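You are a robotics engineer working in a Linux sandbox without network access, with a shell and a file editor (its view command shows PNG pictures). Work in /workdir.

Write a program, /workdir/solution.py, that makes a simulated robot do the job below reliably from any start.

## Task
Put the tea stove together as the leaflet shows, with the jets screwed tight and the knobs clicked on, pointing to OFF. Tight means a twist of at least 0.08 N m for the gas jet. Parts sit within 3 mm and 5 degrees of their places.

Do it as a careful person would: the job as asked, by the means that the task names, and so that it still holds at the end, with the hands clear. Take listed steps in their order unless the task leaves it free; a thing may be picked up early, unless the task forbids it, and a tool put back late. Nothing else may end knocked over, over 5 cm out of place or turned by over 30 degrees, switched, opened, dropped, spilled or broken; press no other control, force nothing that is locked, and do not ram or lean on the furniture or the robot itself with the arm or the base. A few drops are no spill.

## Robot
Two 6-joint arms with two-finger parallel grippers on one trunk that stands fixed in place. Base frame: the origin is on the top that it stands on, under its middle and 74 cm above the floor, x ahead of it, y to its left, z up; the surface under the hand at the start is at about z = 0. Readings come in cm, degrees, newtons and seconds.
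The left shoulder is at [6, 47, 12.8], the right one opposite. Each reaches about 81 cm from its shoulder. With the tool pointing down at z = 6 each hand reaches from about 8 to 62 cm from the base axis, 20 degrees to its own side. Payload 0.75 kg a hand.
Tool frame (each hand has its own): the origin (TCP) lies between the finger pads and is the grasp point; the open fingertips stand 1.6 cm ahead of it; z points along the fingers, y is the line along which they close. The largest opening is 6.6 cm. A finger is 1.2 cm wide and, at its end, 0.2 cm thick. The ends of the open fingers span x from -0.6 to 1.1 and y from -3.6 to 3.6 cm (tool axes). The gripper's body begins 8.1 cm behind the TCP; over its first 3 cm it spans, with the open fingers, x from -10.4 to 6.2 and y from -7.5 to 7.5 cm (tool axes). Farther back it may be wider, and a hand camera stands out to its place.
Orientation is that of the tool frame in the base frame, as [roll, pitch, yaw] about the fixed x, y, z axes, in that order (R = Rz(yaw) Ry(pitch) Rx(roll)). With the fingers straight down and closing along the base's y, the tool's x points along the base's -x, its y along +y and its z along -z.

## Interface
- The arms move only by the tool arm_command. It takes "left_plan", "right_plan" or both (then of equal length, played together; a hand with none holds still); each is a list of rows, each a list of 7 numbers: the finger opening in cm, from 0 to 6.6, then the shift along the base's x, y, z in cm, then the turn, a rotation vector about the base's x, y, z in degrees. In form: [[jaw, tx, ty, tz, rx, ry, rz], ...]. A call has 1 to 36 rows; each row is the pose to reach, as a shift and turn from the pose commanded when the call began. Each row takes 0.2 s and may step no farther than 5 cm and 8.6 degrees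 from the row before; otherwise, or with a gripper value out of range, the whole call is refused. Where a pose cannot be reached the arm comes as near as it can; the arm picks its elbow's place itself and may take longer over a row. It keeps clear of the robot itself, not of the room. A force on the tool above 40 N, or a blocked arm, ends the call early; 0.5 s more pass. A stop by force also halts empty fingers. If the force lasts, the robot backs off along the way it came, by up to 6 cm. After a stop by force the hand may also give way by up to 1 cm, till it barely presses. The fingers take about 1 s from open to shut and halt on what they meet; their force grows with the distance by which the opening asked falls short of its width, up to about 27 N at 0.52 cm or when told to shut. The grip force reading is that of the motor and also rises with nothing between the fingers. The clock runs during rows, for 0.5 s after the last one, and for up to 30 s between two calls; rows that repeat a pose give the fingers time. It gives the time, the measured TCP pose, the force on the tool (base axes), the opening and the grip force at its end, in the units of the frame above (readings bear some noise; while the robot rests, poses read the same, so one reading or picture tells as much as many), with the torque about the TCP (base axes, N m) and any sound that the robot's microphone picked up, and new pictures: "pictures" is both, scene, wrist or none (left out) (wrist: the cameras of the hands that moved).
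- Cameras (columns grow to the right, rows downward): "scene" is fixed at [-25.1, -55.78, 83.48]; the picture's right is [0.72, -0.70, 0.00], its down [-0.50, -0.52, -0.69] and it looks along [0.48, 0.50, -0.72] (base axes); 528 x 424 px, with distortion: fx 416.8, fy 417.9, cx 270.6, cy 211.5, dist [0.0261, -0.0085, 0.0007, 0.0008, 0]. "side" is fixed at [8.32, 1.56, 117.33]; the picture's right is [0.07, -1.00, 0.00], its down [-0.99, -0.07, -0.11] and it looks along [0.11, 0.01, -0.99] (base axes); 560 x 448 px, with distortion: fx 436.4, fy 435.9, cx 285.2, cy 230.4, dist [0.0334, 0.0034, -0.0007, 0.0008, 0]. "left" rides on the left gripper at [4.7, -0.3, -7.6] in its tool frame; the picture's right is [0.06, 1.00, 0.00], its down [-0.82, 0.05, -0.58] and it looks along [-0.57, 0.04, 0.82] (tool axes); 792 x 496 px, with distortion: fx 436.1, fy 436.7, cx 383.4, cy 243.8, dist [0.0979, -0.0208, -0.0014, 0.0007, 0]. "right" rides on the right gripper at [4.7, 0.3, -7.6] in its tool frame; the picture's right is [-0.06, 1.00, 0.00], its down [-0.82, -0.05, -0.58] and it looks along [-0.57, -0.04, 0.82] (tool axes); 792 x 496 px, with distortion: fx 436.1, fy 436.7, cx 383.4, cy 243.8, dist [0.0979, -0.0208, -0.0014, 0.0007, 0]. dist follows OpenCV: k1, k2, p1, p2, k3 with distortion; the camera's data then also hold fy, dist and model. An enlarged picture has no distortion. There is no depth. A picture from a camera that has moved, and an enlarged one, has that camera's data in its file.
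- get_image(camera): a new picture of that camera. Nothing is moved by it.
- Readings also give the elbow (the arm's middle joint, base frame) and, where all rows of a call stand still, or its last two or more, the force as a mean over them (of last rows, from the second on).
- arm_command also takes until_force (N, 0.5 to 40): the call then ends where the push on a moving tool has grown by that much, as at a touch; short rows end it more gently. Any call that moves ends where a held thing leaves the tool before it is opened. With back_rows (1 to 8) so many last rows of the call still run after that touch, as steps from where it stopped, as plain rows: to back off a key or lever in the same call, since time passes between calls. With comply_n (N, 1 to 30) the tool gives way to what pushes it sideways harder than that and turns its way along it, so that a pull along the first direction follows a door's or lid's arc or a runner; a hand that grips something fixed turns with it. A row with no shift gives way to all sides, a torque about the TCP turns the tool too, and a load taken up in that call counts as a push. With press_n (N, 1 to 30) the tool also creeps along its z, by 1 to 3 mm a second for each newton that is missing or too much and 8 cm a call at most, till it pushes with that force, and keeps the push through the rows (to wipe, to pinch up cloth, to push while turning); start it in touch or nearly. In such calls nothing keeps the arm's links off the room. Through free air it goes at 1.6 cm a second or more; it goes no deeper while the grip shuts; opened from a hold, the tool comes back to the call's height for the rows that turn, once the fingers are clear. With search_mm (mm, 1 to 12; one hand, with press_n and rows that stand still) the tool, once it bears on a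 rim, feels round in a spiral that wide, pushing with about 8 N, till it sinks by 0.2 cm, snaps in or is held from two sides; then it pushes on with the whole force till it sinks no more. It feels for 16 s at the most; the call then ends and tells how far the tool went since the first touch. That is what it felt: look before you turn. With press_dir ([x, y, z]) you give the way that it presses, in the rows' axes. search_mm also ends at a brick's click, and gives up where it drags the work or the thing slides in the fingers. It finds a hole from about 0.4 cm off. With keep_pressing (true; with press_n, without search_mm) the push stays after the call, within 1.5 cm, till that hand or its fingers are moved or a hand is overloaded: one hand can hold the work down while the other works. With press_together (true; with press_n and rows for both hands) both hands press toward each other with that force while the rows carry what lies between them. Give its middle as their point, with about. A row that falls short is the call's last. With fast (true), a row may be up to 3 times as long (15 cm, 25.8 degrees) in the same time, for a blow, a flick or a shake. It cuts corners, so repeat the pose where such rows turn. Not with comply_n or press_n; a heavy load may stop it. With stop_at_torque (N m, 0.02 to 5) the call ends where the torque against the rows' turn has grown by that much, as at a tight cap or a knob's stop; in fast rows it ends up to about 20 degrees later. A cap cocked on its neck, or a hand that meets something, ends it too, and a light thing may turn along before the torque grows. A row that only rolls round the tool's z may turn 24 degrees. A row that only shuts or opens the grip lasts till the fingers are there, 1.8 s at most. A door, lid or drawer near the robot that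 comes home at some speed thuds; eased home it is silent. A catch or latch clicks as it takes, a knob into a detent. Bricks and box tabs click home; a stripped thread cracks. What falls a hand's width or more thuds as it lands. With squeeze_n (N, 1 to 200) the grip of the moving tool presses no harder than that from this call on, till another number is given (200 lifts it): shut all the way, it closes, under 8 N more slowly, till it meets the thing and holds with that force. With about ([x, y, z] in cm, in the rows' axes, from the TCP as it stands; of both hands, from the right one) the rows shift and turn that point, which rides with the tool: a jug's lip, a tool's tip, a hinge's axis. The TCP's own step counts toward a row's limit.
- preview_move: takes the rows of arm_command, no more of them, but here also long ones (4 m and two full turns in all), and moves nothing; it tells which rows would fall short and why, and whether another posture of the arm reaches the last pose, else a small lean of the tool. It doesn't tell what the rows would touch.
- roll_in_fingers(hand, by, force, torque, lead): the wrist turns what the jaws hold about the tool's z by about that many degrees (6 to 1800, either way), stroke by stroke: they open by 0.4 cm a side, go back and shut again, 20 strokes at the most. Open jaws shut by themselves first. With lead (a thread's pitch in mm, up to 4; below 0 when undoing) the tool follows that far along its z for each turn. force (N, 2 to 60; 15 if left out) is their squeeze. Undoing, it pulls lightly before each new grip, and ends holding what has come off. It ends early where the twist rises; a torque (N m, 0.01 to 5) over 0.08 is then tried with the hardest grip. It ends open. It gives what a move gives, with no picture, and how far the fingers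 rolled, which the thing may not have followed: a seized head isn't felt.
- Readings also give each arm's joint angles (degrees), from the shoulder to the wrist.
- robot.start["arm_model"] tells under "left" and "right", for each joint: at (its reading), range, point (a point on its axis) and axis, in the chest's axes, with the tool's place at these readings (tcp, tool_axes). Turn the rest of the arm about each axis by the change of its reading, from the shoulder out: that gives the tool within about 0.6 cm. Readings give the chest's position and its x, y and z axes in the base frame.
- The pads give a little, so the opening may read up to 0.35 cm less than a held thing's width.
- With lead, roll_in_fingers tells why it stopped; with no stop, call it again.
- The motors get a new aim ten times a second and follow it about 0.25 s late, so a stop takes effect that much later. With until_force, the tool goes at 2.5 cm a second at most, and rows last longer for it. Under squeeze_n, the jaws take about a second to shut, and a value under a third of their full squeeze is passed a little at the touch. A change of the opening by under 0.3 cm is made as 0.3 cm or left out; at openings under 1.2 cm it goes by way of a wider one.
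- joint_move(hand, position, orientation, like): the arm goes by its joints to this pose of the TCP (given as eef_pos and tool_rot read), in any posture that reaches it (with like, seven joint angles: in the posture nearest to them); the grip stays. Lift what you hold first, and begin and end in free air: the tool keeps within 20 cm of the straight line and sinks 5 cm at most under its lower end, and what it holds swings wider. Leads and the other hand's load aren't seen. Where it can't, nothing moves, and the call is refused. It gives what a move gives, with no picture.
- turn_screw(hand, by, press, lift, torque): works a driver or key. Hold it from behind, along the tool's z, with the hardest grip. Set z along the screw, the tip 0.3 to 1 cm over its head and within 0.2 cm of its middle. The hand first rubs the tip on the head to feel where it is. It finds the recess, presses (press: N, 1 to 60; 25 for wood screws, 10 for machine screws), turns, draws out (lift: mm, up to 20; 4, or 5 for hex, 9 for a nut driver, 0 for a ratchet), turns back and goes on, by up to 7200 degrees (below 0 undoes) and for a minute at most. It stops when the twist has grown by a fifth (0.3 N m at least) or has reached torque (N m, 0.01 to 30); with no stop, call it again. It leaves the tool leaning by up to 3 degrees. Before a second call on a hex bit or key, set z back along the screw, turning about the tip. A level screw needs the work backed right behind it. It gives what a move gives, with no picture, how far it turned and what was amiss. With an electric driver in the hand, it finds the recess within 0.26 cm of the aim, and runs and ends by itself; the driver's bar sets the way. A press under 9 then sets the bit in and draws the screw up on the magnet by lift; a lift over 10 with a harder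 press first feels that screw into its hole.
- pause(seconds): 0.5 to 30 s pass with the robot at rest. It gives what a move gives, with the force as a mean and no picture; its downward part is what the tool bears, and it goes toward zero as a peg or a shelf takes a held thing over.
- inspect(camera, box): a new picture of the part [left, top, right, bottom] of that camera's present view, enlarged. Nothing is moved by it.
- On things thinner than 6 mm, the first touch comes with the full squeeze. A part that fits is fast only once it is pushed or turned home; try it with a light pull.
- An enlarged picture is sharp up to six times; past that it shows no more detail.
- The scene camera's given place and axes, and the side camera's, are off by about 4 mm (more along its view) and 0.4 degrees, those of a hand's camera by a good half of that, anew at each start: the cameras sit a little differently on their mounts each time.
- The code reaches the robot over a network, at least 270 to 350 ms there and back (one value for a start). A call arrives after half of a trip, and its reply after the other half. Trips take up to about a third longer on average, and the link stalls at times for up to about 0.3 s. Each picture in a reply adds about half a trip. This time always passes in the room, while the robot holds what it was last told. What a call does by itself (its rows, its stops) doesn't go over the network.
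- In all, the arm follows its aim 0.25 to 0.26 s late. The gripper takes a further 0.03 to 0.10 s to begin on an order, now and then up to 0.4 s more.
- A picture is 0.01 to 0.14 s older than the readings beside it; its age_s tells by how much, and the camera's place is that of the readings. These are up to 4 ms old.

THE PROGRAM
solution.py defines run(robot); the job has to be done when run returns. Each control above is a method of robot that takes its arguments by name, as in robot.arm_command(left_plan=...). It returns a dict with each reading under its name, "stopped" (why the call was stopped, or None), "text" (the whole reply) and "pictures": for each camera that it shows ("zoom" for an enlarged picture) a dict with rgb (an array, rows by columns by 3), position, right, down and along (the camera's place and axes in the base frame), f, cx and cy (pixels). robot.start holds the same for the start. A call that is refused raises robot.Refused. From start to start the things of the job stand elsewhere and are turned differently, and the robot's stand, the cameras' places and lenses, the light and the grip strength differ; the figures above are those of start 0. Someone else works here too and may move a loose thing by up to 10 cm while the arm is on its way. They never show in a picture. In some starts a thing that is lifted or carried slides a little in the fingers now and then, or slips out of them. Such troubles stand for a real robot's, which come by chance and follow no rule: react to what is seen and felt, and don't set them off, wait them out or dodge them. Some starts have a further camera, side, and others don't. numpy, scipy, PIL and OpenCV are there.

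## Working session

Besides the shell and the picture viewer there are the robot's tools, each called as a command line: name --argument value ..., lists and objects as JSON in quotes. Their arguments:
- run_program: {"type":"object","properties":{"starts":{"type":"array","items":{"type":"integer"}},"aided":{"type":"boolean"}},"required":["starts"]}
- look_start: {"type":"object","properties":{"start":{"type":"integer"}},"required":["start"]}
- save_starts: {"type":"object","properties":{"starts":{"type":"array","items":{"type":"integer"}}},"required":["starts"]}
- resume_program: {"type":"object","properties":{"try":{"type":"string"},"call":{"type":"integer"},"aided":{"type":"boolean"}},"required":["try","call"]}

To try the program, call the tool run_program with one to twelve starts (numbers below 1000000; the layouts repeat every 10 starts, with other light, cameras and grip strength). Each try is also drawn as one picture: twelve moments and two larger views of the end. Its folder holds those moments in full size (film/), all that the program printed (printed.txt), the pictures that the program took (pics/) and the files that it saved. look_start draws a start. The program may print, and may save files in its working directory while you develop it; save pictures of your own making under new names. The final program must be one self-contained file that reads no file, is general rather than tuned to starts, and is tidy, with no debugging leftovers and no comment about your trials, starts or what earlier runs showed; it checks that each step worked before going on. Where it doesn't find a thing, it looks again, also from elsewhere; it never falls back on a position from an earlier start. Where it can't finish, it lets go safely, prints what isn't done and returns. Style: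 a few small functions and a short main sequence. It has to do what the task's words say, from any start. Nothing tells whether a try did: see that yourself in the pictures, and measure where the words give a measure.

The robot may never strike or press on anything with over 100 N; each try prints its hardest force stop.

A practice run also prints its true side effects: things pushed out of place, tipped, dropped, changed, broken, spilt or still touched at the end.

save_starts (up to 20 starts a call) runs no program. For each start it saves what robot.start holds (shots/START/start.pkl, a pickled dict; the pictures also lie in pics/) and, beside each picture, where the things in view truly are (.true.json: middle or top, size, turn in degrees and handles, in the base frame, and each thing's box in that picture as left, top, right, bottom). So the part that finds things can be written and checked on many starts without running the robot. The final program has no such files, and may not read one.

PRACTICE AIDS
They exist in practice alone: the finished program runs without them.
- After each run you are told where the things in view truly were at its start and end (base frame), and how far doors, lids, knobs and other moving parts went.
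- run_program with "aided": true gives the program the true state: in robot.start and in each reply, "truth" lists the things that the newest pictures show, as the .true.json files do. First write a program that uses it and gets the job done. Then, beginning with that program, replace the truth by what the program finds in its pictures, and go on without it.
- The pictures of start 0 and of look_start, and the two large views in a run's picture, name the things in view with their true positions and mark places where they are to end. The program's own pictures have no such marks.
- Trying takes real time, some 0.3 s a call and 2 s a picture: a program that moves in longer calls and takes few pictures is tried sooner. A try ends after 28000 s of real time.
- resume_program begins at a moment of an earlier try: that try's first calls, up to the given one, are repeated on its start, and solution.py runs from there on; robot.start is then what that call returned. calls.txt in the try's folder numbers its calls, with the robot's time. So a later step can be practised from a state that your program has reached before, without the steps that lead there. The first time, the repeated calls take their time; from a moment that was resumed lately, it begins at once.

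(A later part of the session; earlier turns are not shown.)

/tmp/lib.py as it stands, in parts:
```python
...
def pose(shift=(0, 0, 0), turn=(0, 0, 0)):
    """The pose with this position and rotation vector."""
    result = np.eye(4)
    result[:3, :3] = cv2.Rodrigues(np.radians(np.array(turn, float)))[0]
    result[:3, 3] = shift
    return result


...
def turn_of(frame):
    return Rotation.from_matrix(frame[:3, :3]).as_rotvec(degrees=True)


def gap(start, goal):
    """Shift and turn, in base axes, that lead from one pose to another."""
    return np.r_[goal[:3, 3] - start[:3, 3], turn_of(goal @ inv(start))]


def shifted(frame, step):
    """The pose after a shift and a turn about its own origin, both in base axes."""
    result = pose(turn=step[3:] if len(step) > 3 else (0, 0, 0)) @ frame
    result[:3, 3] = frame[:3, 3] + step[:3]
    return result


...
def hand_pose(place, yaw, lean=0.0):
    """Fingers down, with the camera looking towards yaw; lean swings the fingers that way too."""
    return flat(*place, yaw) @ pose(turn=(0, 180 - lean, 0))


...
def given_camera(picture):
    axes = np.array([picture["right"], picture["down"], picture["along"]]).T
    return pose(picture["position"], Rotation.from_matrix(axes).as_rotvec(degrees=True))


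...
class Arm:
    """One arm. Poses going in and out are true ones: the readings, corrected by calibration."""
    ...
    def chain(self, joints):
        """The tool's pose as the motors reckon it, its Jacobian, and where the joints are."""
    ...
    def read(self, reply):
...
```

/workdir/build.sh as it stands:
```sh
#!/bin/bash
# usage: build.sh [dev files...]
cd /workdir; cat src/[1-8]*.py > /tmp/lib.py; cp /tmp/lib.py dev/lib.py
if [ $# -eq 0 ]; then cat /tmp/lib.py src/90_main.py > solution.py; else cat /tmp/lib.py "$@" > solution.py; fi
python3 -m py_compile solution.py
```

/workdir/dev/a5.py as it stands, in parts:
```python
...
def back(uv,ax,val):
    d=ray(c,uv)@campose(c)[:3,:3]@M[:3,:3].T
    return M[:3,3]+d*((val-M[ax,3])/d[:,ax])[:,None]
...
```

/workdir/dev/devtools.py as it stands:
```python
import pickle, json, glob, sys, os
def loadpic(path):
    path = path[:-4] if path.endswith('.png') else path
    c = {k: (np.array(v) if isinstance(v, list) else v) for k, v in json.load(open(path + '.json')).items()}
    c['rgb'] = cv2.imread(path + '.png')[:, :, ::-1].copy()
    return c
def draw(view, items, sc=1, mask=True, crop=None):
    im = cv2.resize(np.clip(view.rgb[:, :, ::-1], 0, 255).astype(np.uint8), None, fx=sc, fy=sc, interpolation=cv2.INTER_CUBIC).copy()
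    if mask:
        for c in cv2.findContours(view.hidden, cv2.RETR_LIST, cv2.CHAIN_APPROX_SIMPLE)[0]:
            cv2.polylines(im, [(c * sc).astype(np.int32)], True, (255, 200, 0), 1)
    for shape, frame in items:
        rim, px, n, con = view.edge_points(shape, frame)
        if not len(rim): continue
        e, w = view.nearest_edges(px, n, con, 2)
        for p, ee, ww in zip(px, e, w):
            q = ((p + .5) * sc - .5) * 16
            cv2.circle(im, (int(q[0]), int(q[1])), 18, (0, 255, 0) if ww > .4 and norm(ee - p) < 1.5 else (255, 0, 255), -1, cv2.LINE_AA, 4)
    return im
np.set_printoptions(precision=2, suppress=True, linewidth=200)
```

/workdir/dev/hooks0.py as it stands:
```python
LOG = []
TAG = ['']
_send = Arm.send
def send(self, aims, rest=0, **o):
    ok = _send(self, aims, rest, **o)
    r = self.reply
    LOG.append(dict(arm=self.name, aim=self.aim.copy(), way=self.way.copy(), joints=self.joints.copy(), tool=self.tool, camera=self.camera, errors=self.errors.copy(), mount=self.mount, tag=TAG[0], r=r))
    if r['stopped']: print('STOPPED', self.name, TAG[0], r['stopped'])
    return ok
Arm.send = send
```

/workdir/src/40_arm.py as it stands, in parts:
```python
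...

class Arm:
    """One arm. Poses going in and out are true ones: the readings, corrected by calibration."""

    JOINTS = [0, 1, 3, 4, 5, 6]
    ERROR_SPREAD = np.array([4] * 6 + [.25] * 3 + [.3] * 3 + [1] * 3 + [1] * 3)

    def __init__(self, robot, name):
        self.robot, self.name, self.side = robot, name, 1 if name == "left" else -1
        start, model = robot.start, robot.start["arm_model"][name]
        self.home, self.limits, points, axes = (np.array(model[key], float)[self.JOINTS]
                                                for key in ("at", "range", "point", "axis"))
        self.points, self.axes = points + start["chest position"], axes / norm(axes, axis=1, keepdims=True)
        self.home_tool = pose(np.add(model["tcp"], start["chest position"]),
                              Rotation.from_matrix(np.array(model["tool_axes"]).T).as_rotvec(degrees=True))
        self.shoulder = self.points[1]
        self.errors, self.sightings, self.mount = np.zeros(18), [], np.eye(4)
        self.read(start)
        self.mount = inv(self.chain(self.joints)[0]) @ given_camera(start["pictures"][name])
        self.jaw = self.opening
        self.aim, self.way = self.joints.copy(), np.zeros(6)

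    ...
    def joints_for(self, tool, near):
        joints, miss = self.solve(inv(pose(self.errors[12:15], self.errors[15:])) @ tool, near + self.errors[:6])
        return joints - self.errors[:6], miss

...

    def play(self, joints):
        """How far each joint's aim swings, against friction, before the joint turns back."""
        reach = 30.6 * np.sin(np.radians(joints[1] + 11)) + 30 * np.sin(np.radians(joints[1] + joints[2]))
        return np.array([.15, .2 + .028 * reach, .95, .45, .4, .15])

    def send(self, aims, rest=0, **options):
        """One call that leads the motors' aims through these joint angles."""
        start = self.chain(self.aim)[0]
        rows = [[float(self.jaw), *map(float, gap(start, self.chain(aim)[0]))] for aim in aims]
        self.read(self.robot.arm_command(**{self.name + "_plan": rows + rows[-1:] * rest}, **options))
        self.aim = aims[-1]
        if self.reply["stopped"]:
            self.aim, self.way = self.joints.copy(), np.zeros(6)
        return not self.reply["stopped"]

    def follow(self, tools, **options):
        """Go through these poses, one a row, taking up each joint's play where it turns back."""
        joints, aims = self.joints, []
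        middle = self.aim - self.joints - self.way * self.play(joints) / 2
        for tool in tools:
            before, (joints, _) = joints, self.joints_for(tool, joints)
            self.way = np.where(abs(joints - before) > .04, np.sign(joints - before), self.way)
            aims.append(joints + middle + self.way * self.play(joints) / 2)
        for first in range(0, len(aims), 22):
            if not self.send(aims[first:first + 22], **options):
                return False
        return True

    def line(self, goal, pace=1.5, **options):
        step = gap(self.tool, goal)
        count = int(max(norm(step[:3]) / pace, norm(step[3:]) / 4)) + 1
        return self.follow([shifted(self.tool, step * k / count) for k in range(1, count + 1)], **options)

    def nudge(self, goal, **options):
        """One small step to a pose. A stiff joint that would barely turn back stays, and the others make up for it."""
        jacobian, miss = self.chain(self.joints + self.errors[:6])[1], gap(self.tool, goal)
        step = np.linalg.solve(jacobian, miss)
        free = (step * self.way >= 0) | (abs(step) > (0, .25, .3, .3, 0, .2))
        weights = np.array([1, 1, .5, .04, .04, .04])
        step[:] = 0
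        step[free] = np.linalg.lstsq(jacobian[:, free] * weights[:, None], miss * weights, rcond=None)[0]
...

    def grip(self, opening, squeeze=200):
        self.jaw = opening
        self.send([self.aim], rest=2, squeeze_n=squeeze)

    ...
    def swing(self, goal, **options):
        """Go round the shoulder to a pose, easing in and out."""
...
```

```bash
cd /workdir/dev && cat > t7.py <<'E'
exec(open('lib.py').read()); exec(open('devtools.py').read())
D=pickle.load(open('../runs/008_start0/log.pkl','rb'))
class R: start=D['start']
a=Arm(R,'left')
L=[l for l in D['log'] if l['tag'] in('settle','press') and l['arm']=='left']
G=[]
for p,l in list(zip(L,L[1:]))[3:46]:
    jr=lambda l: np.array(l['r']['left_joint angles'],float)[a.JOINTS]
    r=l['r']; T=pose(r['left_eef_pos'],Rotation.from_euler('xyz',r['left_tool_rot'],degrees=True).as_rotvec(degrees=True))
    g=gap(a.chain(jr(l))[0],T); G.append(g)
    print(l['tag'][0],'daim',l['aim']-p['aim'],'djr',jr(l)-jr(p),'pose-fk',g)
print(np.std(G,0)); print(L[5]['r']['left_joint angles'],L[5]['r']['left_eef_pos'],L[5]['r']['left_tool_rot'])
G=[];H=[]
for l in D['log']:
    r=l['r']
    if l['arm']=='left' and r['pictures'].get('left'):
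        T=pose(r['left_eef_pos'],Rotation.from_euler('xyz',r['left_tool_rot'],degrees=True).as_rotvec(degrees=True))
        C=given_camera(r['pictures']['left']); m=inv(T)@C; m2=inv(a.chain(jr(l))[0])@C
        print(m[:3,3],turn_of(m),'|',m2[:3,3],turn_of(m2))
E
python3 t7.py | cut -c1-200
```

```text
s daim [ 0.26  0.01 -0.43  0.    1.28  0.  ] djr [ 0.2  0.2 -0.8  0.   1.3 -0.1] pose-fk [-0.01 -0.01 -0.05  0.03  0.01 -0.1 ]
s daim [ 0.08 -1.39  1.37  0.   -0.79  0.  ] djr [ 0.3  0.   0.3  0.  -0.2  0.3] pose-fk [-0.03  0.04 -0.    0.06  0.03  0.02]
s daim [-0.28 -0.19  0.13  0.   -0.3  -0.32] djr [-0.1 -0.3  0.5  0.  -0.7 -0.5] pose-fk [ 0.03  0.    0.04  0.06 -0.11 -0.03]
s daim [-0.1   0.   -1.1   0.    0.61  0.45] djr [-0.1 -0.1 -0.3  0.   0.3  0.3] pose-fk [ 0.05 -0.03 -0.01  0.06 -0.08 -0.05]
s daim [-0.05  0.    1.13  0.   -0.47 -0.03] djr [ 0.  -0.2  0.4  0.  -0.2  0.3] pose-fk [-0.01  0.01 -0.02 -0.01  0.04 -0.04]
s daim [ 0.01  1.46 -1.37  0.    0.71 -0.42] djr [ 0.   0.5 -0.7  0.   0.4 -0.1] pose-fk [ 0.03  0.04  0.02 -0.04 -0.07  0.03]
s daim [ 0.2   0.    1.11  0.    0.19 -0.2 ] djr [ 0.   0.2  0.2  0.   0.5 -0.5] pose-fk [ 0.03  0.    0.03  0.02 -0.1   0.09]
s daim [-0.89  0.71 -1.48  0.   -1.31 -0.54] djr [-0.7  0.6 -0.9  0.  -0.8 -0.5] pose-fk [ 0.03 -0.06  0.    0.02 -0.05 -0.14]
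s daim [-0.13  0.05  1.31  0.   -0.1   0.25] djr [ 0.   0.2  0.6  0.  -0.4  0.3] pose-fk [ 0.02 -0.01  0.02 -0.03 -0.03 -0.02]
s daim [-0.06  0.    0.    0.   -0.23 -0.4 ] djr [-0.1  0.   0.1  0.  -0.5 -0.5] pose-fk [ 0.02 -0.03  0.02  0.07 -0.07 -0.07]
s daim [ 0.02  0.   -1.45  0.    1.42  0.42] djr [ 0.   0.2 -0.9  0.   1.4  0. ] pose-fk [-0.02 -0.03 -0.04  0.    0.04  0.02]
s daim [ 0.02 -1.49  1.46  0.   -1.02  0.  ] djr [ 0.  -0.5  0.9  0.  -0.9  0.4] pose-fk [ 0.02 -0.02  0.02  0.06 -0.03 -0.01]
s daim [ 0.19  0.   -1.03  0.   -0.14 -0.31] djr [ 0.  -0.3 -0.3 -0.1 -0.4 -0.3] pose-fk [-0.05 -0.05 -0.04 -0.04  0.14 -0.02]
s daim [ 0.03  1.55 -0.09  0.    0.99  0.35] djr [ 0.   0.6 -0.3  0.1  1.3  0.3] pose-fk [-0.   -0.02 -0.01  0.02 -0.03 -0.08]
s daim [ 0.74 -2.78  2.77  0.   -1.07  0.61] djr [ 0.7 -1.7  2.3  0.  -1.   0.6] pose-fk [ 0.03 -0.04  0.01  0.01 -0.09 -0.11]
s daim [ 0.04  0.   -1.32  0.    0.62  0.02] djr [ 0.  -0.1 -0.6  0.   0.3  0. ] pose-fk [ 0.04 -0.02  0.02  0.08 -0.09 -0.12]
s daim [-0.28  0.    0.    0.85  0.43 -0.52] djr [-0.2  0.  -0.1  0.9  0.3 -0.9] pose-fk [ 0.   -0.02  0.01  0.03 -0.04 -0.04]
s daim [ 0.33  0.    0.   -1.17  0.22  0.84] djr [ 0.1 -0.1  0.  -1.   0.3  0.9] pose-fk [ 0.02 -0.02 -0.   -0.03  0.01 -0.01]
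s daim [ 0.21  0.    1.51  0.   -1.43  0.08] djr [ 0.1  0.   0.5 -0.1 -0.8  0.1] pose-fk [-0.02 -0.03 -0.04  0.04  0.02 -0.08]
s daim [-0.23  0.   -0.99  0.91 -0.18 -0.54] djr [ 0.   0.  -0.1  0.7 -0.5 -0.5] pose-fk [ 0.03 -0.02 -0.    0.08 -0.11 -0.1 ]
s daim [-0.17  1.35 -0.19  0.    1.22  0.  ] djr [-0.1  0.5 -0.2  0.1  1.1  0.2] pose-fk [-0.03 -0.03  0.    0.03  0.01 -0.05]
s daim [-0.23  0.    1.6  -0.8  -1.3  -0.34] djr [-0.1  0.   0.8 -0.6 -0.8 -0.5] pose-fk [ 0.01 -0.01 -0.02 -0.01 -0.04  0.1 ]
s daim [ 0.02 -1.39  0.18  0.   -0.49  0.  ] djr [ 0.  -0.2  0.3  0.  -0.7  0.1] pose-fk [ 0.04  0.    0.03  0.02 -0.04 -0.05]
s daim [ 0.42  1.42 -2.2   0.    1.34  0.76] djr [ 0.4  0.3 -1.4 -0.3  0.9  1. ] pose-fk [ 0.02 -0.01  0.04 -0.02 -0.06 -0.02]
s daim [-0.38  0.14  0.    0.92  0.2  -0.78] djr [-0.3  0.   0.   0.8  0.  -0.8] pose-fk [ 0.04 -0.01  0.04  0.07 -0.11 -0.04]
s daim [-0.08  0.14  0.    0.    0.25  0.  ] djr [-0.1  0.1  0.   0.2  0.5 -0.3] pose-fk [-0.01 -0.02 -0.01 -0.01 -0.03 -0.11]
s daim [ 0.3   0.    0.   -0.95 -0.76  0.67] djr [ 0.1  0.3 -0.2 -0.9 -0.3  0.7] pose-fk [0.03 0.02 0.02 0.03 0.01 0.  ]
s daim [ 0.08 -1.51  1.31  0.89 -0.2  -0.43] djr [ 0.  -0.3  0.3  0.8 -0.1 -0.3] pose-fk [-0.03 -0.01 -0.    0.05  0.   -0.02]
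s daim [ 0.03 -0.1   0.   -0.78 -0.15 -0.04] djr [ 0.  -0.4  0.4 -0.5 -0.3  0. ] pose-fk [ 0.06 -0.05  0.02 -0.03 -0.11  0.03]
s daim [ 0.03  1.42 -1.31  0.    0.72  0.02] djr [ 0.   0.3 -0.6  0.   0.2 -0.4] pose-fk [-0.03 -0.01 -0.02  0.03  0.06  0.02]
p daim [-0.31  0.91 -0.06  0.   -1.05  0.  ] djr [-0.1  1.  -0.1  0.  -0.6 -0.2] pose-fk [-0.01  0.03 -0.   -0.03  0.04 -0.04]
p daim [-0.    0.56  1.39  0.   -1.06  0.73] djr [ 0.   0.6  0.5 -0.2 -0.8  1.1] pose-fk [-0.01 -0.01 -0.03  0.02  0.02  0.06]
p daim [-0.13  0.67  0.28  0.78 -1.32 -0.98] djr [-0.2  0.7  0.3  0.8 -1.3 -1.2] pose-fk [ 0.03  0.01  0.01  0.05 -0.05  0.  ]
p daim [ 0.24  0.65  0.32 -0.89 -0.95  0.57] djr [ 0.   0.4  0.2 -0.5 -0.6  0.5] pose-fk [-0.01 -0.03 -0.01 -0.06 -0.03 -0.01]
p daim [-0.    0.46  0.21 -0.   -0.68  0.  ] djr [ 0.1  0.   0.1  0.  -0.1  0.1] pose-fk [ 0.02  0.03 -0.01  0.05 -0.02 -0.  ]
p daim [-0.    0.46  0.21 -0.   -0.68  0.01] djr [ 0.   0.   0.1 -0.1 -0.2  0. ] pose-fk [ 0.01  0.    0.02 -0.02 -0.03  0.08]
p daim [-0.23 -2.11  0.01  0.75  1.48 -0.7 ] djr [ 0.1 -0.2  0.1  0.  -0.2  0.1] pose-fk [-0.01 -0.04  0.   -0.01 -0.02 -0.01]
p daim [-0.    1.02  0.69 -0.   -0.88  0.01] djr [ 0.   0.   0.1  0.  -0.1  0. ] pose-fk [ 0.03 -0.04 -0.    0.   -0.02  0.1 ]
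p daim [-0.    0.46  0.21 -0.   -0.68  0.01] djr [ 0.   0.   0.1  0.  -0.2  0.1] pose-fk [ 0.02 -0.01  0.03  0.02 -0.11 -0.08]
p daim [-0.02 -1.62 -0.74 -0.    1.33 -0.01] djr [ 0.  -0.2  0.1  0.   0.  -0.1] pose-fk [ 0.04 -0.02  0.02  0.01 -0.02  0.02]
p daim [-0.    1.02  0.69 -0.   -0.88  0.01] djr [ 0.   0.   0.   0.  -0.2  0.1] pose-fk [-0.03 -0.02 -0.02  0.02  0.08 -0.07]
p daim [-0.    0.46  0.21 -0.01 -0.68  0.01] djr [ 0.   0.   0.1  0.  -0.1  0. ] pose-fk [-0.   -0.01 -0.02  0.03 -0.02 -0.06]
p daim [-0.   -1.62 -0.67 -0.02  1.16  0.03] djr [ 0.1 -0.1  0.1 -0.1 -0.1  0.1] pose-fk [ 0.02  0.02  0.02 -0.03 -0.01  0.01]
[0.03 0.02 0.02 0.04 0.06 0.06]
[-1.2, 6.2, 0.0, 121.6, -5.8, 49.6, 3.0] [39.75, 49.29, 3.71] [175.5, 2.7, -179.5]
[ 4.74 -0.23 -7.56] [-28.02 -26.46  83.6 ] | [ 4.74 -0.2  -7.55] [-27.97 -26.44  83.69]
[ 4.63 -0.26 -7.56] [-28.09 -26.42  83.7 ] | [ 4.66 -0.27 -7.54] [-28.09 -26.39  83.69]
[ 4.74 -0.18 -7.6 ] [-28.03 -26.45  83.64] | [ 4.73 -0.22 -7.58] [-28.03 -26.46  83.59]
[ 4.81 -0.29 -7.59] [-28.01 -26.47  83.68] | [ 4.8  -0.3  -7.56] [-28.02 -26.55  83.59]
[ 4.77 -0.25 -7.6 ] [-27.99 -26.5   83.56] | [ 4.8  -0.22 -7.58] [-28.01 -26.47  83.65]
[ 4.72 -0.21 -7.56] [-27.98 -26.43  83.65] | [ 4.74 -0.18 -7.56] [-28.03 -26.5   83.68]
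[ 4.69 -0.2  -7.53] [-28.05 -26.36  83.68] | [ 4.7  -0.21 -7.56] [-27.96 -26.41  83.71]
[ 4.74 -0.17 -7.58] [-27.96 -26.46  83.68] | [ 4.73 -0.23 -7.54] [-27.93 -26.49  83.7 ]
```

```bash
cd /workdir && cat > dev/e5.py <<'E'
def run(robot):
    print(os.getcwd(), os.path.exists('/workdir/dev/ba.py'))
    a = Arm(robot, 'left')
    a.swing(hand_pose((50, 47, 18), 0))
    def test(label, row, n, rows=1, **o):
        out = []
        for k in range(n):
            j = a.joints.copy()
            a.read(robot.arm_command(left_plan=[[6.6] + [x * min(1, (i + 1)) for x in row] for i in range(rows)], **o))
            out.append(np.r_[a.joints, a.tool[:3, 3]])
        out = np.array(out)[2:]
        t = np.arange(len(out)); c = np.polyfit(t, out, 1)
        print(label, 'slope', c[0], 'sd', (out - np.outer(t, c[0]) - c[1]).std(0), 'dsd', np.diff(out, axis=0).std(0)[6:])
    test('still', [0] * 6, 10)
    test('still5', [0] * 6, 10, 5)
    test('tiny', [0, 0, -.004, 0, 0, 0], 12)
    test('down.03', [0, 0, -.03, 0, 0, 0], 16)
    test('down.1', [0, 0, -.1, 0, 0, 0], 16)
    test('down.1x5', [0, 0, -.1, 0, 0, 0], 16, 5)
    test('down.3', [0, 0, -.3, 0, 0, 0], 16)
    test('side.1', [0, .1, 0, 0, 0, 0], 16)
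    test('out.1', [.1, 0, 0, 0, 0, 0], 24)
    test('still', [0] * 6, 10)
E
./build.sh dev/devtools.py dev/e5.py
```

```text
(no output)
```

run_program --starts '[0]'

```text
start 0: the program ran to its end; ended at 173 s after 147 calls; force stops 0; side effects: none; picture: runs/009_start0/film.png
truly, at the start (base frame, cm): pan support middle [35.1, 32.7, 3.3], turned -142.0 degrees; mixer cup middle [9.7, 23.4, 1.5], turned 100.0 degrees; large flame crown middle [6.3, -32.3, 1.0], turned 170.0 degrees; large burner cap middle [22.5, 50.7, 0.9], turned 11.0 degrees; pan support middle [47.0, -26.6, 3.3], turned 16.0 degrees; mixer cup middle [26.1, -33.1, 1.5], turned 5.0 degrees; small flame crown middle [8.3, 12.4, 1.0], turned -176.0 degrees; small burner cap middle [24.5, -24.2, 0.9], turned -174.0 degrees; spill pan middle [14.3, -3.7, 1.3], turned -106.0 degrees; gas jet middle [15.0, 6.9, 0.8], turned 169.0 degrees; gas knob middle [28.8, 19.2, 1.3], turned 160.0 degrees; gas jet middle [33.1, -32.5, 0.8], turned -31.0 degrees; gas knob middle [10.7, -15.4, 1.3], turned -150.0 degrees
truly, at the end (base frame, cm): pan support middle [35.1, 32.7, 3.3], turned -142.0 degrees; mixer cup middle [9.7, 23.4, 1.5], turned 100.0 degrees; large flame crown middle [6.3, -32.3, 1.0], turned 170.0 degrees; large burner cap middle [22.5, 50.7, 0.9], turned 11.0 degrees; pan support middle [47.0, -26.6, 3.3], turned 16.0 degrees; mixer cup middle [26.1, -33.1, 1.5], turned 5.0 degrees; small flame crown middle [8.3, 12.4, 1.0], turned -176.0 degrees; small burner cap middle [24.5, -24.2, 0.9], turned -174.0 degrees; spill pan middle [14.3, -3.7, 1.3], turned -106.0 degrees; gas jet middle [15.0, 6.9, 0.8], turned 169.0 degrees; gas knob middle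 [28.8, 19.2, 1.3], turned 160.0 degrees; gas jet middle [33.1, -32.5, 0.8], turned -31.0 degrees; gas knob middle [10.7, -15.4, 1.3], turned -150.0 degrees; leaflet middle [66.8, 9.5, 13.3], turned -82.0 degrees
/workdir/runs/009_start0 True
still slope [ 0.    0.01 -0.02 -0.   -0.01  0.    0.01 -0.    0.  ] sd [0.01 0.02 0.04 0.   0.04 0.01 0.01 0.01 0.  ] dsd [0.01 0.01 0.  ]
still5 slope [-0.    0.02 -0.01 -0.   -0.   -0.    0.01  0.   -0.  ] sd [0.   0.01 0.01 0.   0.   0.   0.   0.   0.  ] dsd [0. 0. 0.]
tiny slope [-0. -0.  0. -0. -0. -0. -0.  0. -0.] sd [0.   0.01 0.01 0.   0.01 0.   0.   0.   0.01] dsd [0.   0.   0.01]
down.03 slope [-0.    0.01  0.02 -0.01 -0.04 -0.    0.01  0.   -0.02] sd [0.01 0.01 0.03 0.03 0.05 0.05 0.02 0.   0.01] dsd [0.03 0.   0.01]
down.1 slope [-0.    0.01  0.14  0.   -0.18 -0.    0.    0.   -0.08] sd [0.02 0.04 0.07 0.   0.06 0.02 0.03 0.01 0.04] dsd [0.03 0.02 0.05]
down.1x5 slope [-0.    0.03  0.15  0.   -0.19 -0.    0.    0.   -0.1 ] sd [0.01 0.04 0.1  0.   0.11 0.01 0.02 0.01 0.04] dsd [0.02 0.01 0.05]
down.3 slope [-0.    0.14  0.39  0.   -0.53 -0.01 -0.01  0.   -0.3 ] sd [0.01 0.06 0.1  0.   0.07 0.01 0.03 0.01 0.04] dsd [0.04 0.01 0.06]
side.1 slope [-0.12  0.01  0.   -0.   -0.   -0.11 -0.    0.09 -0.01] sd [0.04 0.02 0.04 0.   0.05 0.04 0.01 0.03 0.01] dsd [0.01 0.04 0.02]
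out.1 slope [-0.    0.19 -0.3  -0.    0.11 -0.    0.1   0.01 -0.  ] sd [0.01 0.07 0.13 0.   0.11 0.01 0.04 0.01 0.04] dsd [0.05 0.02 0.04]
still slope [ 0.    0.01 -0.02  0.    0.01  0.    0.01 -0.    0.  ] sd [0.   0.   0.01 0.   0.01 0.   0.   0.   0.  ] dsd [0. 0. 0.]
```

```bash
cd /workdir && cat > dev/e5.py <<'E'
def run(robot):
    a = Arm(robot, 'left')
    a.swing(hand_pose((42, 47, 18), 0))
    def test(label, steps, **o):
        print(label)
        for s in steps:
            j = a.joints.copy()
            a.send([a.aim + s], **o)
            print('  ', np.array(s, float), a.joints - j)
    z = np.eye(6)
    test('j5', [z[4] * s for s in (.6, .3, .3, -.3, -.3, -.3, .6, -.6)])
    test('j6', [z[5] * s for s in (.3, .3, .3, -.3, -.3, -.3)])
    test('j23', [(z[1] - z[2]) * s for s in (1.4, .3, -1.4, -.3, 1.4, -1.4)])
    test('j23 rest', [(z[1] - z[2]) * s for s in (1.4, -1.4, 1.4, -1.4)], rest=1)
    test('j4', [z[3] * s for s in (.9, -.9, .9, -.9)])
    test('j2', [z[1] * s for s in (2, .2, -.4, -.4, -.4, -.4, -.4)])
    test('j3', [z[2] * s for s in (2, .2, -.3, -.3, -.3, -.3, -.3)])
E
./build.sh dev/devtools.py dev/e5.py
```

```text
(no output)
```

run_program --starts '[0]' --aided true

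```text
start 0: the program ran to its end; ended at 47 s after 43 calls; force stops 0; side effects: none; picture: runs/010_start0/film.png
truly, at the start (base frame, cm): pan support middle [35.1, 32.7, 3.3], turned -142.0 degrees; mixer cup middle [9.7, 23.4, 1.5], turned 100.0 degrees; large flame crown middle [6.3, -32.3, 1.0], turned 170.0 degrees; large burner cap middle [22.5, 50.7, 0.9], turned 11.0 degrees; pan support middle [47.0, -26.6, 3.3], turned 16.0 degrees; mixer cup middle [26.1, -33.1, 1.5], turned 5.0 degrees; small flame crown middle [8.3, 12.4, 1.0], turned -176.0 degrees; small burner cap middle [24.5, -24.2, 0.9], turned -174.0 degrees; spill pan middle [14.3, -3.7, 1.3], turned -106.0 degrees; gas jet middle [15.0, 6.9, 0.8], turned 169.0 degrees; gas knob middle [28.8, 19.2, 1.3], turned 160.0 degrees; gas jet middle [33.1, -32.5, 0.8], turned -31.0 degrees; gas knob middle [10.7, -15.4, 1.3], turned -150.0 degrees
truly, at the end (base frame, cm): pan support middle [35.1, 32.7, 3.3], turned -142.0 degrees; mixer cup middle [9.7, 23.4, 1.5], turned 100.0 degrees; large flame crown middle [6.3, -32.3, 1.0], turned 170.0 degrees; large burner cap middle [22.5, 50.7, 0.9], turned 11.0 degrees; pan support middle [47.0, -26.6, 3.3], turned 16.0 degrees; mixer cup middle [26.1, -33.1, 1.5], turned 5.0 degrees; small flame crown middle [8.3, 12.4, 1.0], turned -176.0 degrees; small burner cap middle [24.5, -24.2, 0.9], turned -174.0 degrees; spill pan middle [14.3, -3.7, 1.3], turned -106.0 degrees; gas jet middle [15.0, 6.9, 0.8], turned 169.0 degrees; gas knob middle [28.8, 19.2, 1.3], turned 160.0 degrees; gas jet middle [33.1, -32.5, 0.8], turned -31.0 degrees; gas knob middle [10.7, -15.4, 1.3], turned -150.0 degrees
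 [-0.  -0.  -0.  -0.  -0.6 -0. ] [-0.02  0.    0.02 -0.   -0.02 -0.02]
j6
   [0.  0.  0.  0.  0.  0.3] [ 0.  0.  0. -0. -0.  0.]
   [0.  0.  0.  0.  0.  0.3] [-0.24 -0.02  0.06  0.2  -0.14 -0.07]
   [0.  0.  0.  0.  0.  0.3] [ 0.27 -0.   -0.   -0.28 -0.2   0.91]
   [-0.  -0.  -0.  -0.  -0.  -0.3] [-0.02 -0.01  0.04 -0.   -0.02 -0.02]
   [-0.  -0.  -0.  -0.  -0.  -0.3] [ 0.    0.    0.01 -0.01 -0.02 -0.3 ]
   [-0.  -0.  -0.  -0.  -0.  -0.3] [ 0.    0.    0.02 -0.   -0.02 -0.1 ]
j23
   [ 0.   1.4 -1.4  0.   0.   0. ] [-0.04  1.3  -1.03 -0.01 -0.07 -0.44]
   [ 0.   0.3 -0.3  0.   0.   0. ] [-0.04  0.17 -0.21  0.1   0.04 -0.15]
   [-0.  -1.4  1.4 -0.  -0.  -0. ] [ 0.03 -0.18  0.75 -0.    0.04  0.03]
   [-0.  -0.3  0.3 -0.  -0.  -0. ] [ 0.01 -0.34  0.31  0.   -0.06  0.01]
   [ 0.   1.4 -1.4  0.   0.   0. ] [-0.02  0.03 -0.53  0.    0.   -0.02]
   [-0.  -1.4  1.4 -0.  -0.  -0. ] [ 0.   -0.03  0.49 -0.   -0.06  0.  ]
j23 rest
   [ 0.   1.4 -1.4  0.   0.   0. ] [ 0.02  0.21 -0.48  0.   -0.03  0.02]
   [-0.  -1.4  1.4 -0.  -0.  -0. ] [-0.   -0.2   0.41 -0.    0.09  0.  ]
   [ 0.   1.4 -1.4  0.   0.   0. ] [-0.03  0.23 -0.7   0.   -0.03 -0.03]
   [-0.  -1.4  1.4 -0.  -0.  -0. ] [ 0.03 -0.38  0.88 -0.   -0.01  0.03]
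j4
   [0.  0.  0.  0.9 0.  0. ] [-0.04 -0.04  0.05  0.62 -0.01  0.26]
   [-0.  -0.  -0.  -0.9 -0.  -0. ] [ 0.01 -0.01 -0.02 -0.31  0.33 -0.14]
   [0.  0.  0.  0.9 0.  0. ] [-0.01 -0.01 -0.03  0.51  0.03  0.01]
   [-0.  -0.  -0.  -0.9 -0.  -0. ] [ 0.02 -0.04  0.06 -0.51 -0.12  0.  ]
j2
   [0. 2. 0. 0. 0. 0.] [-0.01  0.88  0.02 -0.41 -0.01  0.05]
   [0.  0.2 0.  0.  0.  0. ] [-0.02  0.33  0.01  0.1  -0.04 -0.04]
   [-0.  -0.4 -0.  -0.  -0.  -0. ] [-0.04 -0.01  0.04  0.1  -0.02 -0.05]
   [-0.  -0.4 -0.  -0.  -0.  -0. ] [ 0.02  0.03 -0.06 -0.    0.03 -0.08]
   [-0.  -0.4 -0.  -0.  -0.  -0. ] [ 0.02 -0.01  0.    0.    0.11  0.02]
   [-0.  -0.4 -0.  -0.  -0.  -0. ] [ 0.01 -0.31 -0.    0.    0.01  0.01]
   [-0.  -0.4 -0.  -0.  -0.  -0. ] [ 0.03 -0.29 -0.03  0.    0.01  0.03]
j3
   [0. 0. 2. 0. 0. 0.] [ 0.02 -0.18  1.45 -0.01  0.03  0.02]
   [0.  0.  0.2 0.  0.  0. ] [-0.02 -0.08  0.48 -0.   -0.2  -0.02]
   [-0.  -0.  -0.3 -0.  -0.  -0. ] [ 0.   -0.02  0.05 -0.    0.07  0.  ]
   [-0.  -0.  -0.3 -0.  -0.  -0. ] [-0.02 -0.01 -0.07 -0.   -0.02 -0.02]
   [-0.  -0.  -0.3 -0.  -0.  -0. ] [ 0.02  0.02 -0.26  0.    0.03  0.02]
   [-0.  -0.  -0.3 -0.  -0.  -0. ] [-0.02 -0.05 -0.33  0.   -0.02 -0.02]
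   [-0.  -0.  -0.3 -0.  -0.  -0. ] [ 0.02 -0.   -0.37 -0.1  -0.03  0.04]
```

```bash
cd /workdir && python3 - <<'E'
s=open('src/40_arm.py').read()
a=s.index("    def play(self"); b=s.index("    def grip(self")
s=s[:a]+'''    def play(self, joints):
        """How far each joint's aim has to lead the joint before friction lets it turn."""
        reach = 30.6 * np.sin(np.radians(joints[1] + 11)) + 30 * np.sin(np.radians(joints[1] + joints[2]))
        return np.array([.04, .1 + .013 * reach, .42, .2, .18, .03]) * PLAYK[0]

    def send(self, aims, rest=0, **options):
        """One call that leads the motors' aims through these joint angles."""
        start = self.chain(self.aim)[0]
        rows = [[float(self.jaw), *map(float, gap(start, self.chain(aim)[0]))] for aim in aims]
        self.read(self.robot.arm_command(**{self.name + "_plan": rows + rows[-1:] * rest}, **options))
        self.aim = aims[-1]
        if self.reply["stopped"]:
            self.aim, self.lead = self.joints.copy(), np.zeros(6)
        return not self.reply["stopped"]

    def follow(self, tools, **options):
        """Go through these poses, one a row, taking up each joint's play where it turns back."""
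        joints, aims = self.joints, []
        bias = self.aim - self.joints - self.lead
        for tool in tools:
            before, (joints, _) = joints, self.joints_for(tool, joints)
            step = joints - before
            self.lead = np.clip(self.lead + PLAYK[1] * step, -self.play(joints), self.play(joints))
            aims.append(joints + bias + self.lead)
        return all(self.send(aims[first:first + 22], **options) for first in range(0, len(aims), 22))

    def line(self, goal, pace=1.5, **options):
        step = gap(self.tool, goal)
        count = int(max(norm(step[:3]) / pace, norm(step[3:]) / 4)) + 1
        return self.follow([shifted(self.tool, step * k / count) for k in range(1, count + 1)], **options)

    def nudge(self, goal, **options):
        """One small step to a pose, which lets a slight error of turn be."""
        step, joints = gap(self.tool, goal), self.joints
        step[3:] -= np.clip(step[3:], -PLAYK[2], PLAYK[2])
        step[:3] *= PLAYK[3]
        lead, aim = self.lead, self.aim
        if not self.follow([shifted(self.tool, step)], **options):
            return False
        turned, play = self.joints - joints, self.play(joints)
        self.lead = np.clip(np.where(abs(turned) > .1, np.sign(turned), lead + self.aim - aim - turned), -play, play)
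        return True

    def settle(self, goal, tolerance=.06):
        for _ in range(9):
            if (abs(gap(self.tool, goal)) * (1, 1, .5, .05, .05, .05)).max() < tolerance:
                break
            self.nudge(goal)

'''+s[b:]
s=s.replace("self.aim, self.way = self.joints.copy(), np.zeros(6)","self.aim, self.lead = self.joints.copy(), np.zeros(6)")
s=s.replace("class Arm:","PLAYK = [1, 4, .6, 1]\n\n\nclass Arm:")
open('src/40_arm.py','w').write(s)
E
sed -i 's/way=self.way.copy()/lead=self.lead.copy()/' dev/hooks0.py
cat > dev/e5.py <<'E'
def run(robot):
    a = Arm(robot, 'left')
    for r in (54, 30):
        goal = hand_pose((6 + r, 47, 14), 0)
        a.swing(goal)
        for K in ([1, 4, .6, 1], [1, 2, .6, .8], [1, 1, .8, .8], [0, 0, 1, 1]):
            PLAYK[:] = K
            rng = np.random.default_rng(0); ns = []; es = []; ds = []
            for k in range(6):
                g = shifted(goal, np.r_[rng.normal(size=3) * .25])
                a.line(shifted(g, np.r_[0, 0, 2])); a.line(g)
                n = len(LOG); a.settle(g); ns.append(len(LOG) - n); es.append(norm(gap(a.tool, g)[:2]))
                for i in range(4):
                    a.nudge(shifted(g, np.r_[0, 0, a.tool[2, 3] - g[2, 3] - .2])); ds.append(norm(gap(a.tool, g)[:2]))
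            print(r, K, ns, np.array(es), 'descent rms %.3f max %.2f' % (np.sqrt(np.mean(np.square(ds))), max(ds)))
E
./build.sh dev/devtools.py dev/hooks0.py dev/e5.py
```

```text
(no output)
```

run_program --starts '[0]' --aided true

```text
start 0: the program ran to its end; ended at 498 s after 461 calls; force stops 0; side effects: none; picture: runs/011_start0/film.png
truly, at the start (base frame, cm): pan support middle [35.1, 32.7, 3.3], turned -142.0 degrees; mixer cup middle [9.7, 23.4, 1.5], turned 100.0 degrees; large flame crown middle [6.3, -32.3, 1.0], turned 170.0 degrees; large burner cap middle [22.5, 50.7, 0.9], turned 11.0 degrees; pan support middle [47.0, -26.6, 3.3], turned 16.0 degrees; mixer cup middle [26.1, -33.1, 1.5], turned 5.0 degrees; small flame crown middle [8.3, 12.4, 1.0], turned -176.0 degrees; small burner cap middle [24.5, -24.2, 0.9], turned -174.0 degrees; spill pan middle [14.3, -3.7, 1.3], turned -106.0 degrees; gas jet middle [15.0, 6.9, 0.8], turned 169.0 degrees; gas knob middle [28.8, 19.2, 1.3], turned 160.0 degrees; gas jet middle [33.1, -32.5, 0.8], turned -31.0 degrees; gas knob middle [10.7, -15.4, 1.3], turned -150.0 degrees
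truly, at the end (base frame, cm): pan support middle [35.1, 32.7, 3.3], turned -142.0 degrees; mixer cup middle [9.7, 23.4, 1.5], turned 100.0 degrees; large flame crown middle [6.3, -32.3, 1.0], turned 170.0 degrees; large burner cap middle [22.5, 50.7, 0.9], turned 11.0 degrees; pan support middle [47.0, -26.6, 3.3], turned 16.0 degrees; mixer cup middle [26.1, -33.1, 1.5], turned 5.0 degrees; small flame crown middle [8.3, 12.4, 1.0], turned -176.0 degrees; small burner cap middle [24.5, -24.2, 0.9], turned -174.0 degrees; spill pan middle [14.3, -3.7, 1.3], turned -106.0 degrees; gas jet middle [15.0, 6.9, 0.8], turned 169.0 degrees; gas knob middle [28.8, 19.2, 1.3], turned 160.0 degrees; gas jet middle [33.1, -32.5, 0.8], turned -31.0 degrees; gas knob middle [10.7, -15.4, 1.3], turned -150.0 degrees
54 [1, 4, 0.6, 1] [1, 3, 0, 9, 9, 2] [0.07 0.05 0.04 0.08 0.06 0.06] descent rms 0.053 max 0.09
54 [1, 2, 0.6, 0.8] [5, 6, 9, 0, 9, 4] [0.06 0.01 0.04 0.06 0.04 0.03] descent rms 0.060 max 0.15
54 [1, 1, 0.8, 0.8] [5, 5, 9, 1, 9, 0] [0.04 0.02 0.01 0.06 0.16 0.03] descent rms 0.114 max 0.32
54 [0, 0, 1, 1] [5, 9, 0, 9, 9, 9] [0.06 0.09 0.02 0.07 0.07 0.04] descent rms 0.066 max 0.12
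30 [1, 4, 0.6, 1] [1, 0, 3, 2, 0, 0] [0.04 0.02 0.06 0.06 0.04 0.04] descent rms 0.053 max 0.10
30 [1, 2, 0.6, 0.8] [8, 1, 3, 2, 0, 0] [0.06 0.02 0.01 0.02 0.02 0.06] descent rms 0.117 max 0.40
30 [1, 1, 0.8, 0.8] [6, 1, 1, 2, 1, 5] [0.01 0.06 0.04 0.04 0.02 0.02] descent rms 0.067 max 0.15
30 [0, 0, 1, 1] [1, 2, 1, 1, 2, 1] [0.05 0.06 0.04 0.06 0.01 0.06] descent rms 0.060 max 0.10
```

```bash
cd /workdir && python3 - <<'E'
s=open('src/40_arm.py').read()
s=s.replace("PLAYK = [1, 4, .6, 1]\n\n\n","").replace(" * PLAYK[0]","").replace("""            step = joints - before
            self.lead = np.clip(self.lead + PLAYK[1] * step,""","""            self.lead = np.clip(self.lead + 4 * (joints - before),""").replace("-PLAYK[2], PLAYK[2]","-.6, .6").replace("        step[:3] *= PLAYK[3]\n","")
open('src/40_arm.py','w').write(s)
import json,glob
for n in range(10):
    th={}
    for f in glob.glob(f'shots/{n}/pics/*.true.json'):
        for t in json.load(open(f))['things']: th[(t['name'],tuple(t['centre']))]=t
    print(n,' '.join('%s(%.0f,%.0f)'%(''.join(w[:2] for w in k[0].split()),*k[1][:2]) for k in sorted(th)))
E
python3 - <<'E'
import pickle
s=pickle.load(open('/workdir/shots/0/start.pkl','rb'))
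print(s['arm_model']['left'])
E
```

```text
0 gaje(15,7) gaje(33,-32) gakn(11,-15) gakn(29,19) labuca(22,51) laflcr(6,-32) micu(10,23) micu(26,-33) pasu(35,33) pasu(47,-27) smbuca(24,-24) smflcr(8,12) sppa(14,-4)
1 gaje(24,14) gaje(54,-16) gakn(20,-15) gakn(33,30) labuca(54,47) laflcr(17,-31) micu(20,30) micu(35,-47) pasu(37,-29) pasu(49,32) smbuca(20,-44) smflcr(43,52) sppa(19,-0)
2 gaje(16,-4) gaje(25,7) gakn(24,-14) gakn(27,-6) labuca(43,42) laflcr(32,-51) le(71,-9) micu(21,18) micu(42,-56) pasu(45,21) pasu(49,-38) smbuca(32,-29) smflcr(33,38) sppa(18,-25)
3 gaje(19,18) gaje(27,-14) gakn(20,-20) gakn(60,3) labuca(24,6) laflcr(17,-30) micu(33,-32) micu(34,39) pasu(45,24) pasu(53,-36) smbuca(24,-46) smflcr(22,31) sppa(17,-10)
4 gaje(17,13) gaje(27,-34) gakn(9,-15) gakn(13,-23) labuca(42,44) laflcr(19,-31) micu(13,19) micu(38,-46) pasu(40,28) pasu(41,-29) smbuca(20,-17) smflcr(29,51) sppa(16,1)
5 gaje(22,3) gaje(28,-41) gakn(25,-12) gakn(32,-30) labuca(20,13) laflcr(9,-32) le(70,-18) micu(34,-55) micu(40,18) pasu(46,-40) pasu(52,23) smbuca(23,-36) smflcr(31,30) sppa(10,-14)
6 gaje(22,-15) gaje(42,31) gakn(39,-44) gakn(48,23) labuca(21,50) laflcr(9,-29) micu(10,-4) micu(17,29) pasu(34,-17) pasu(42,42) smbuca(45,-33) smflcr(40,59) sppa(18,7)
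7 gaje(16,2) gaje(26,13) gakn(23,7) gakn(23,-31) labuca(32,45) laflcr(21,-57) micu(14,-30) micu(26,26) pasu(48,26) pasu(51,-40) smbuca(34,-40) smflcr(23,35) sppa(20,-8)
8 gaje(36,-40) gaje(37,43) gakn(24,52) gakn(26,-35) labuca(15,34) laflcr(60,-33) micu(18,6) micu(27,39) pasu(41,-23) pasu(49,36) smbuca(43,-39) smflcr(19,19) sppa(26,-20)
9 gaje(25,-4) gaje(34,-37) gakn(16,1) gakn(21,-12) labuca(40,46) laflcr(30,-54) le(72,7) micu(29,40) micu(53,-17) pasu(44,31) pasu(51,-35) smbuca(32,-30) smflcr(25,2) sppa(19,-31)
{'at': [24.03, -11.55, 0.0, 82.84, 0.07, 109.47, 23.9], 'range': [[-175.0, 175.0], [-104.0, 70.0], [0.0, 0.0], [2.0, 178.0], [-175.0, 175.0], [-105.0, 126.0], [-175.0, 175.0]], 'point': [[6.0, 47.0, -4.8], [6.0, 47.0, 0.0], [6.0, 47.0, 0.0], [5.84, 47.07, 30.59], [23.14, 39.36, 37.0], [31.79, 35.5, 40.21], [31.66, 35.55, 29.74]], 'axis': [[0.0, 0.0, -1.0], [0.4071, 0.9134, 0.0], [0.0, 0.0, 0.0], [0.4071, 0.9134, 0.0], [-0.8651, 0.3856, -0.3208], [0.4075, 0.9132, -0.0012], [0.0126, -0.0043, 0.9999]], 'slides': [False, False, False, False, False, False, False], 'tcp': [31.55, 35.59, 20.24], 'tool_axes': [[-0.9999, 0.0018, 0.0119], [0.0019, 1.0, 0.0043], [-0.0118, 0.0043, -0.9999]]}
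```

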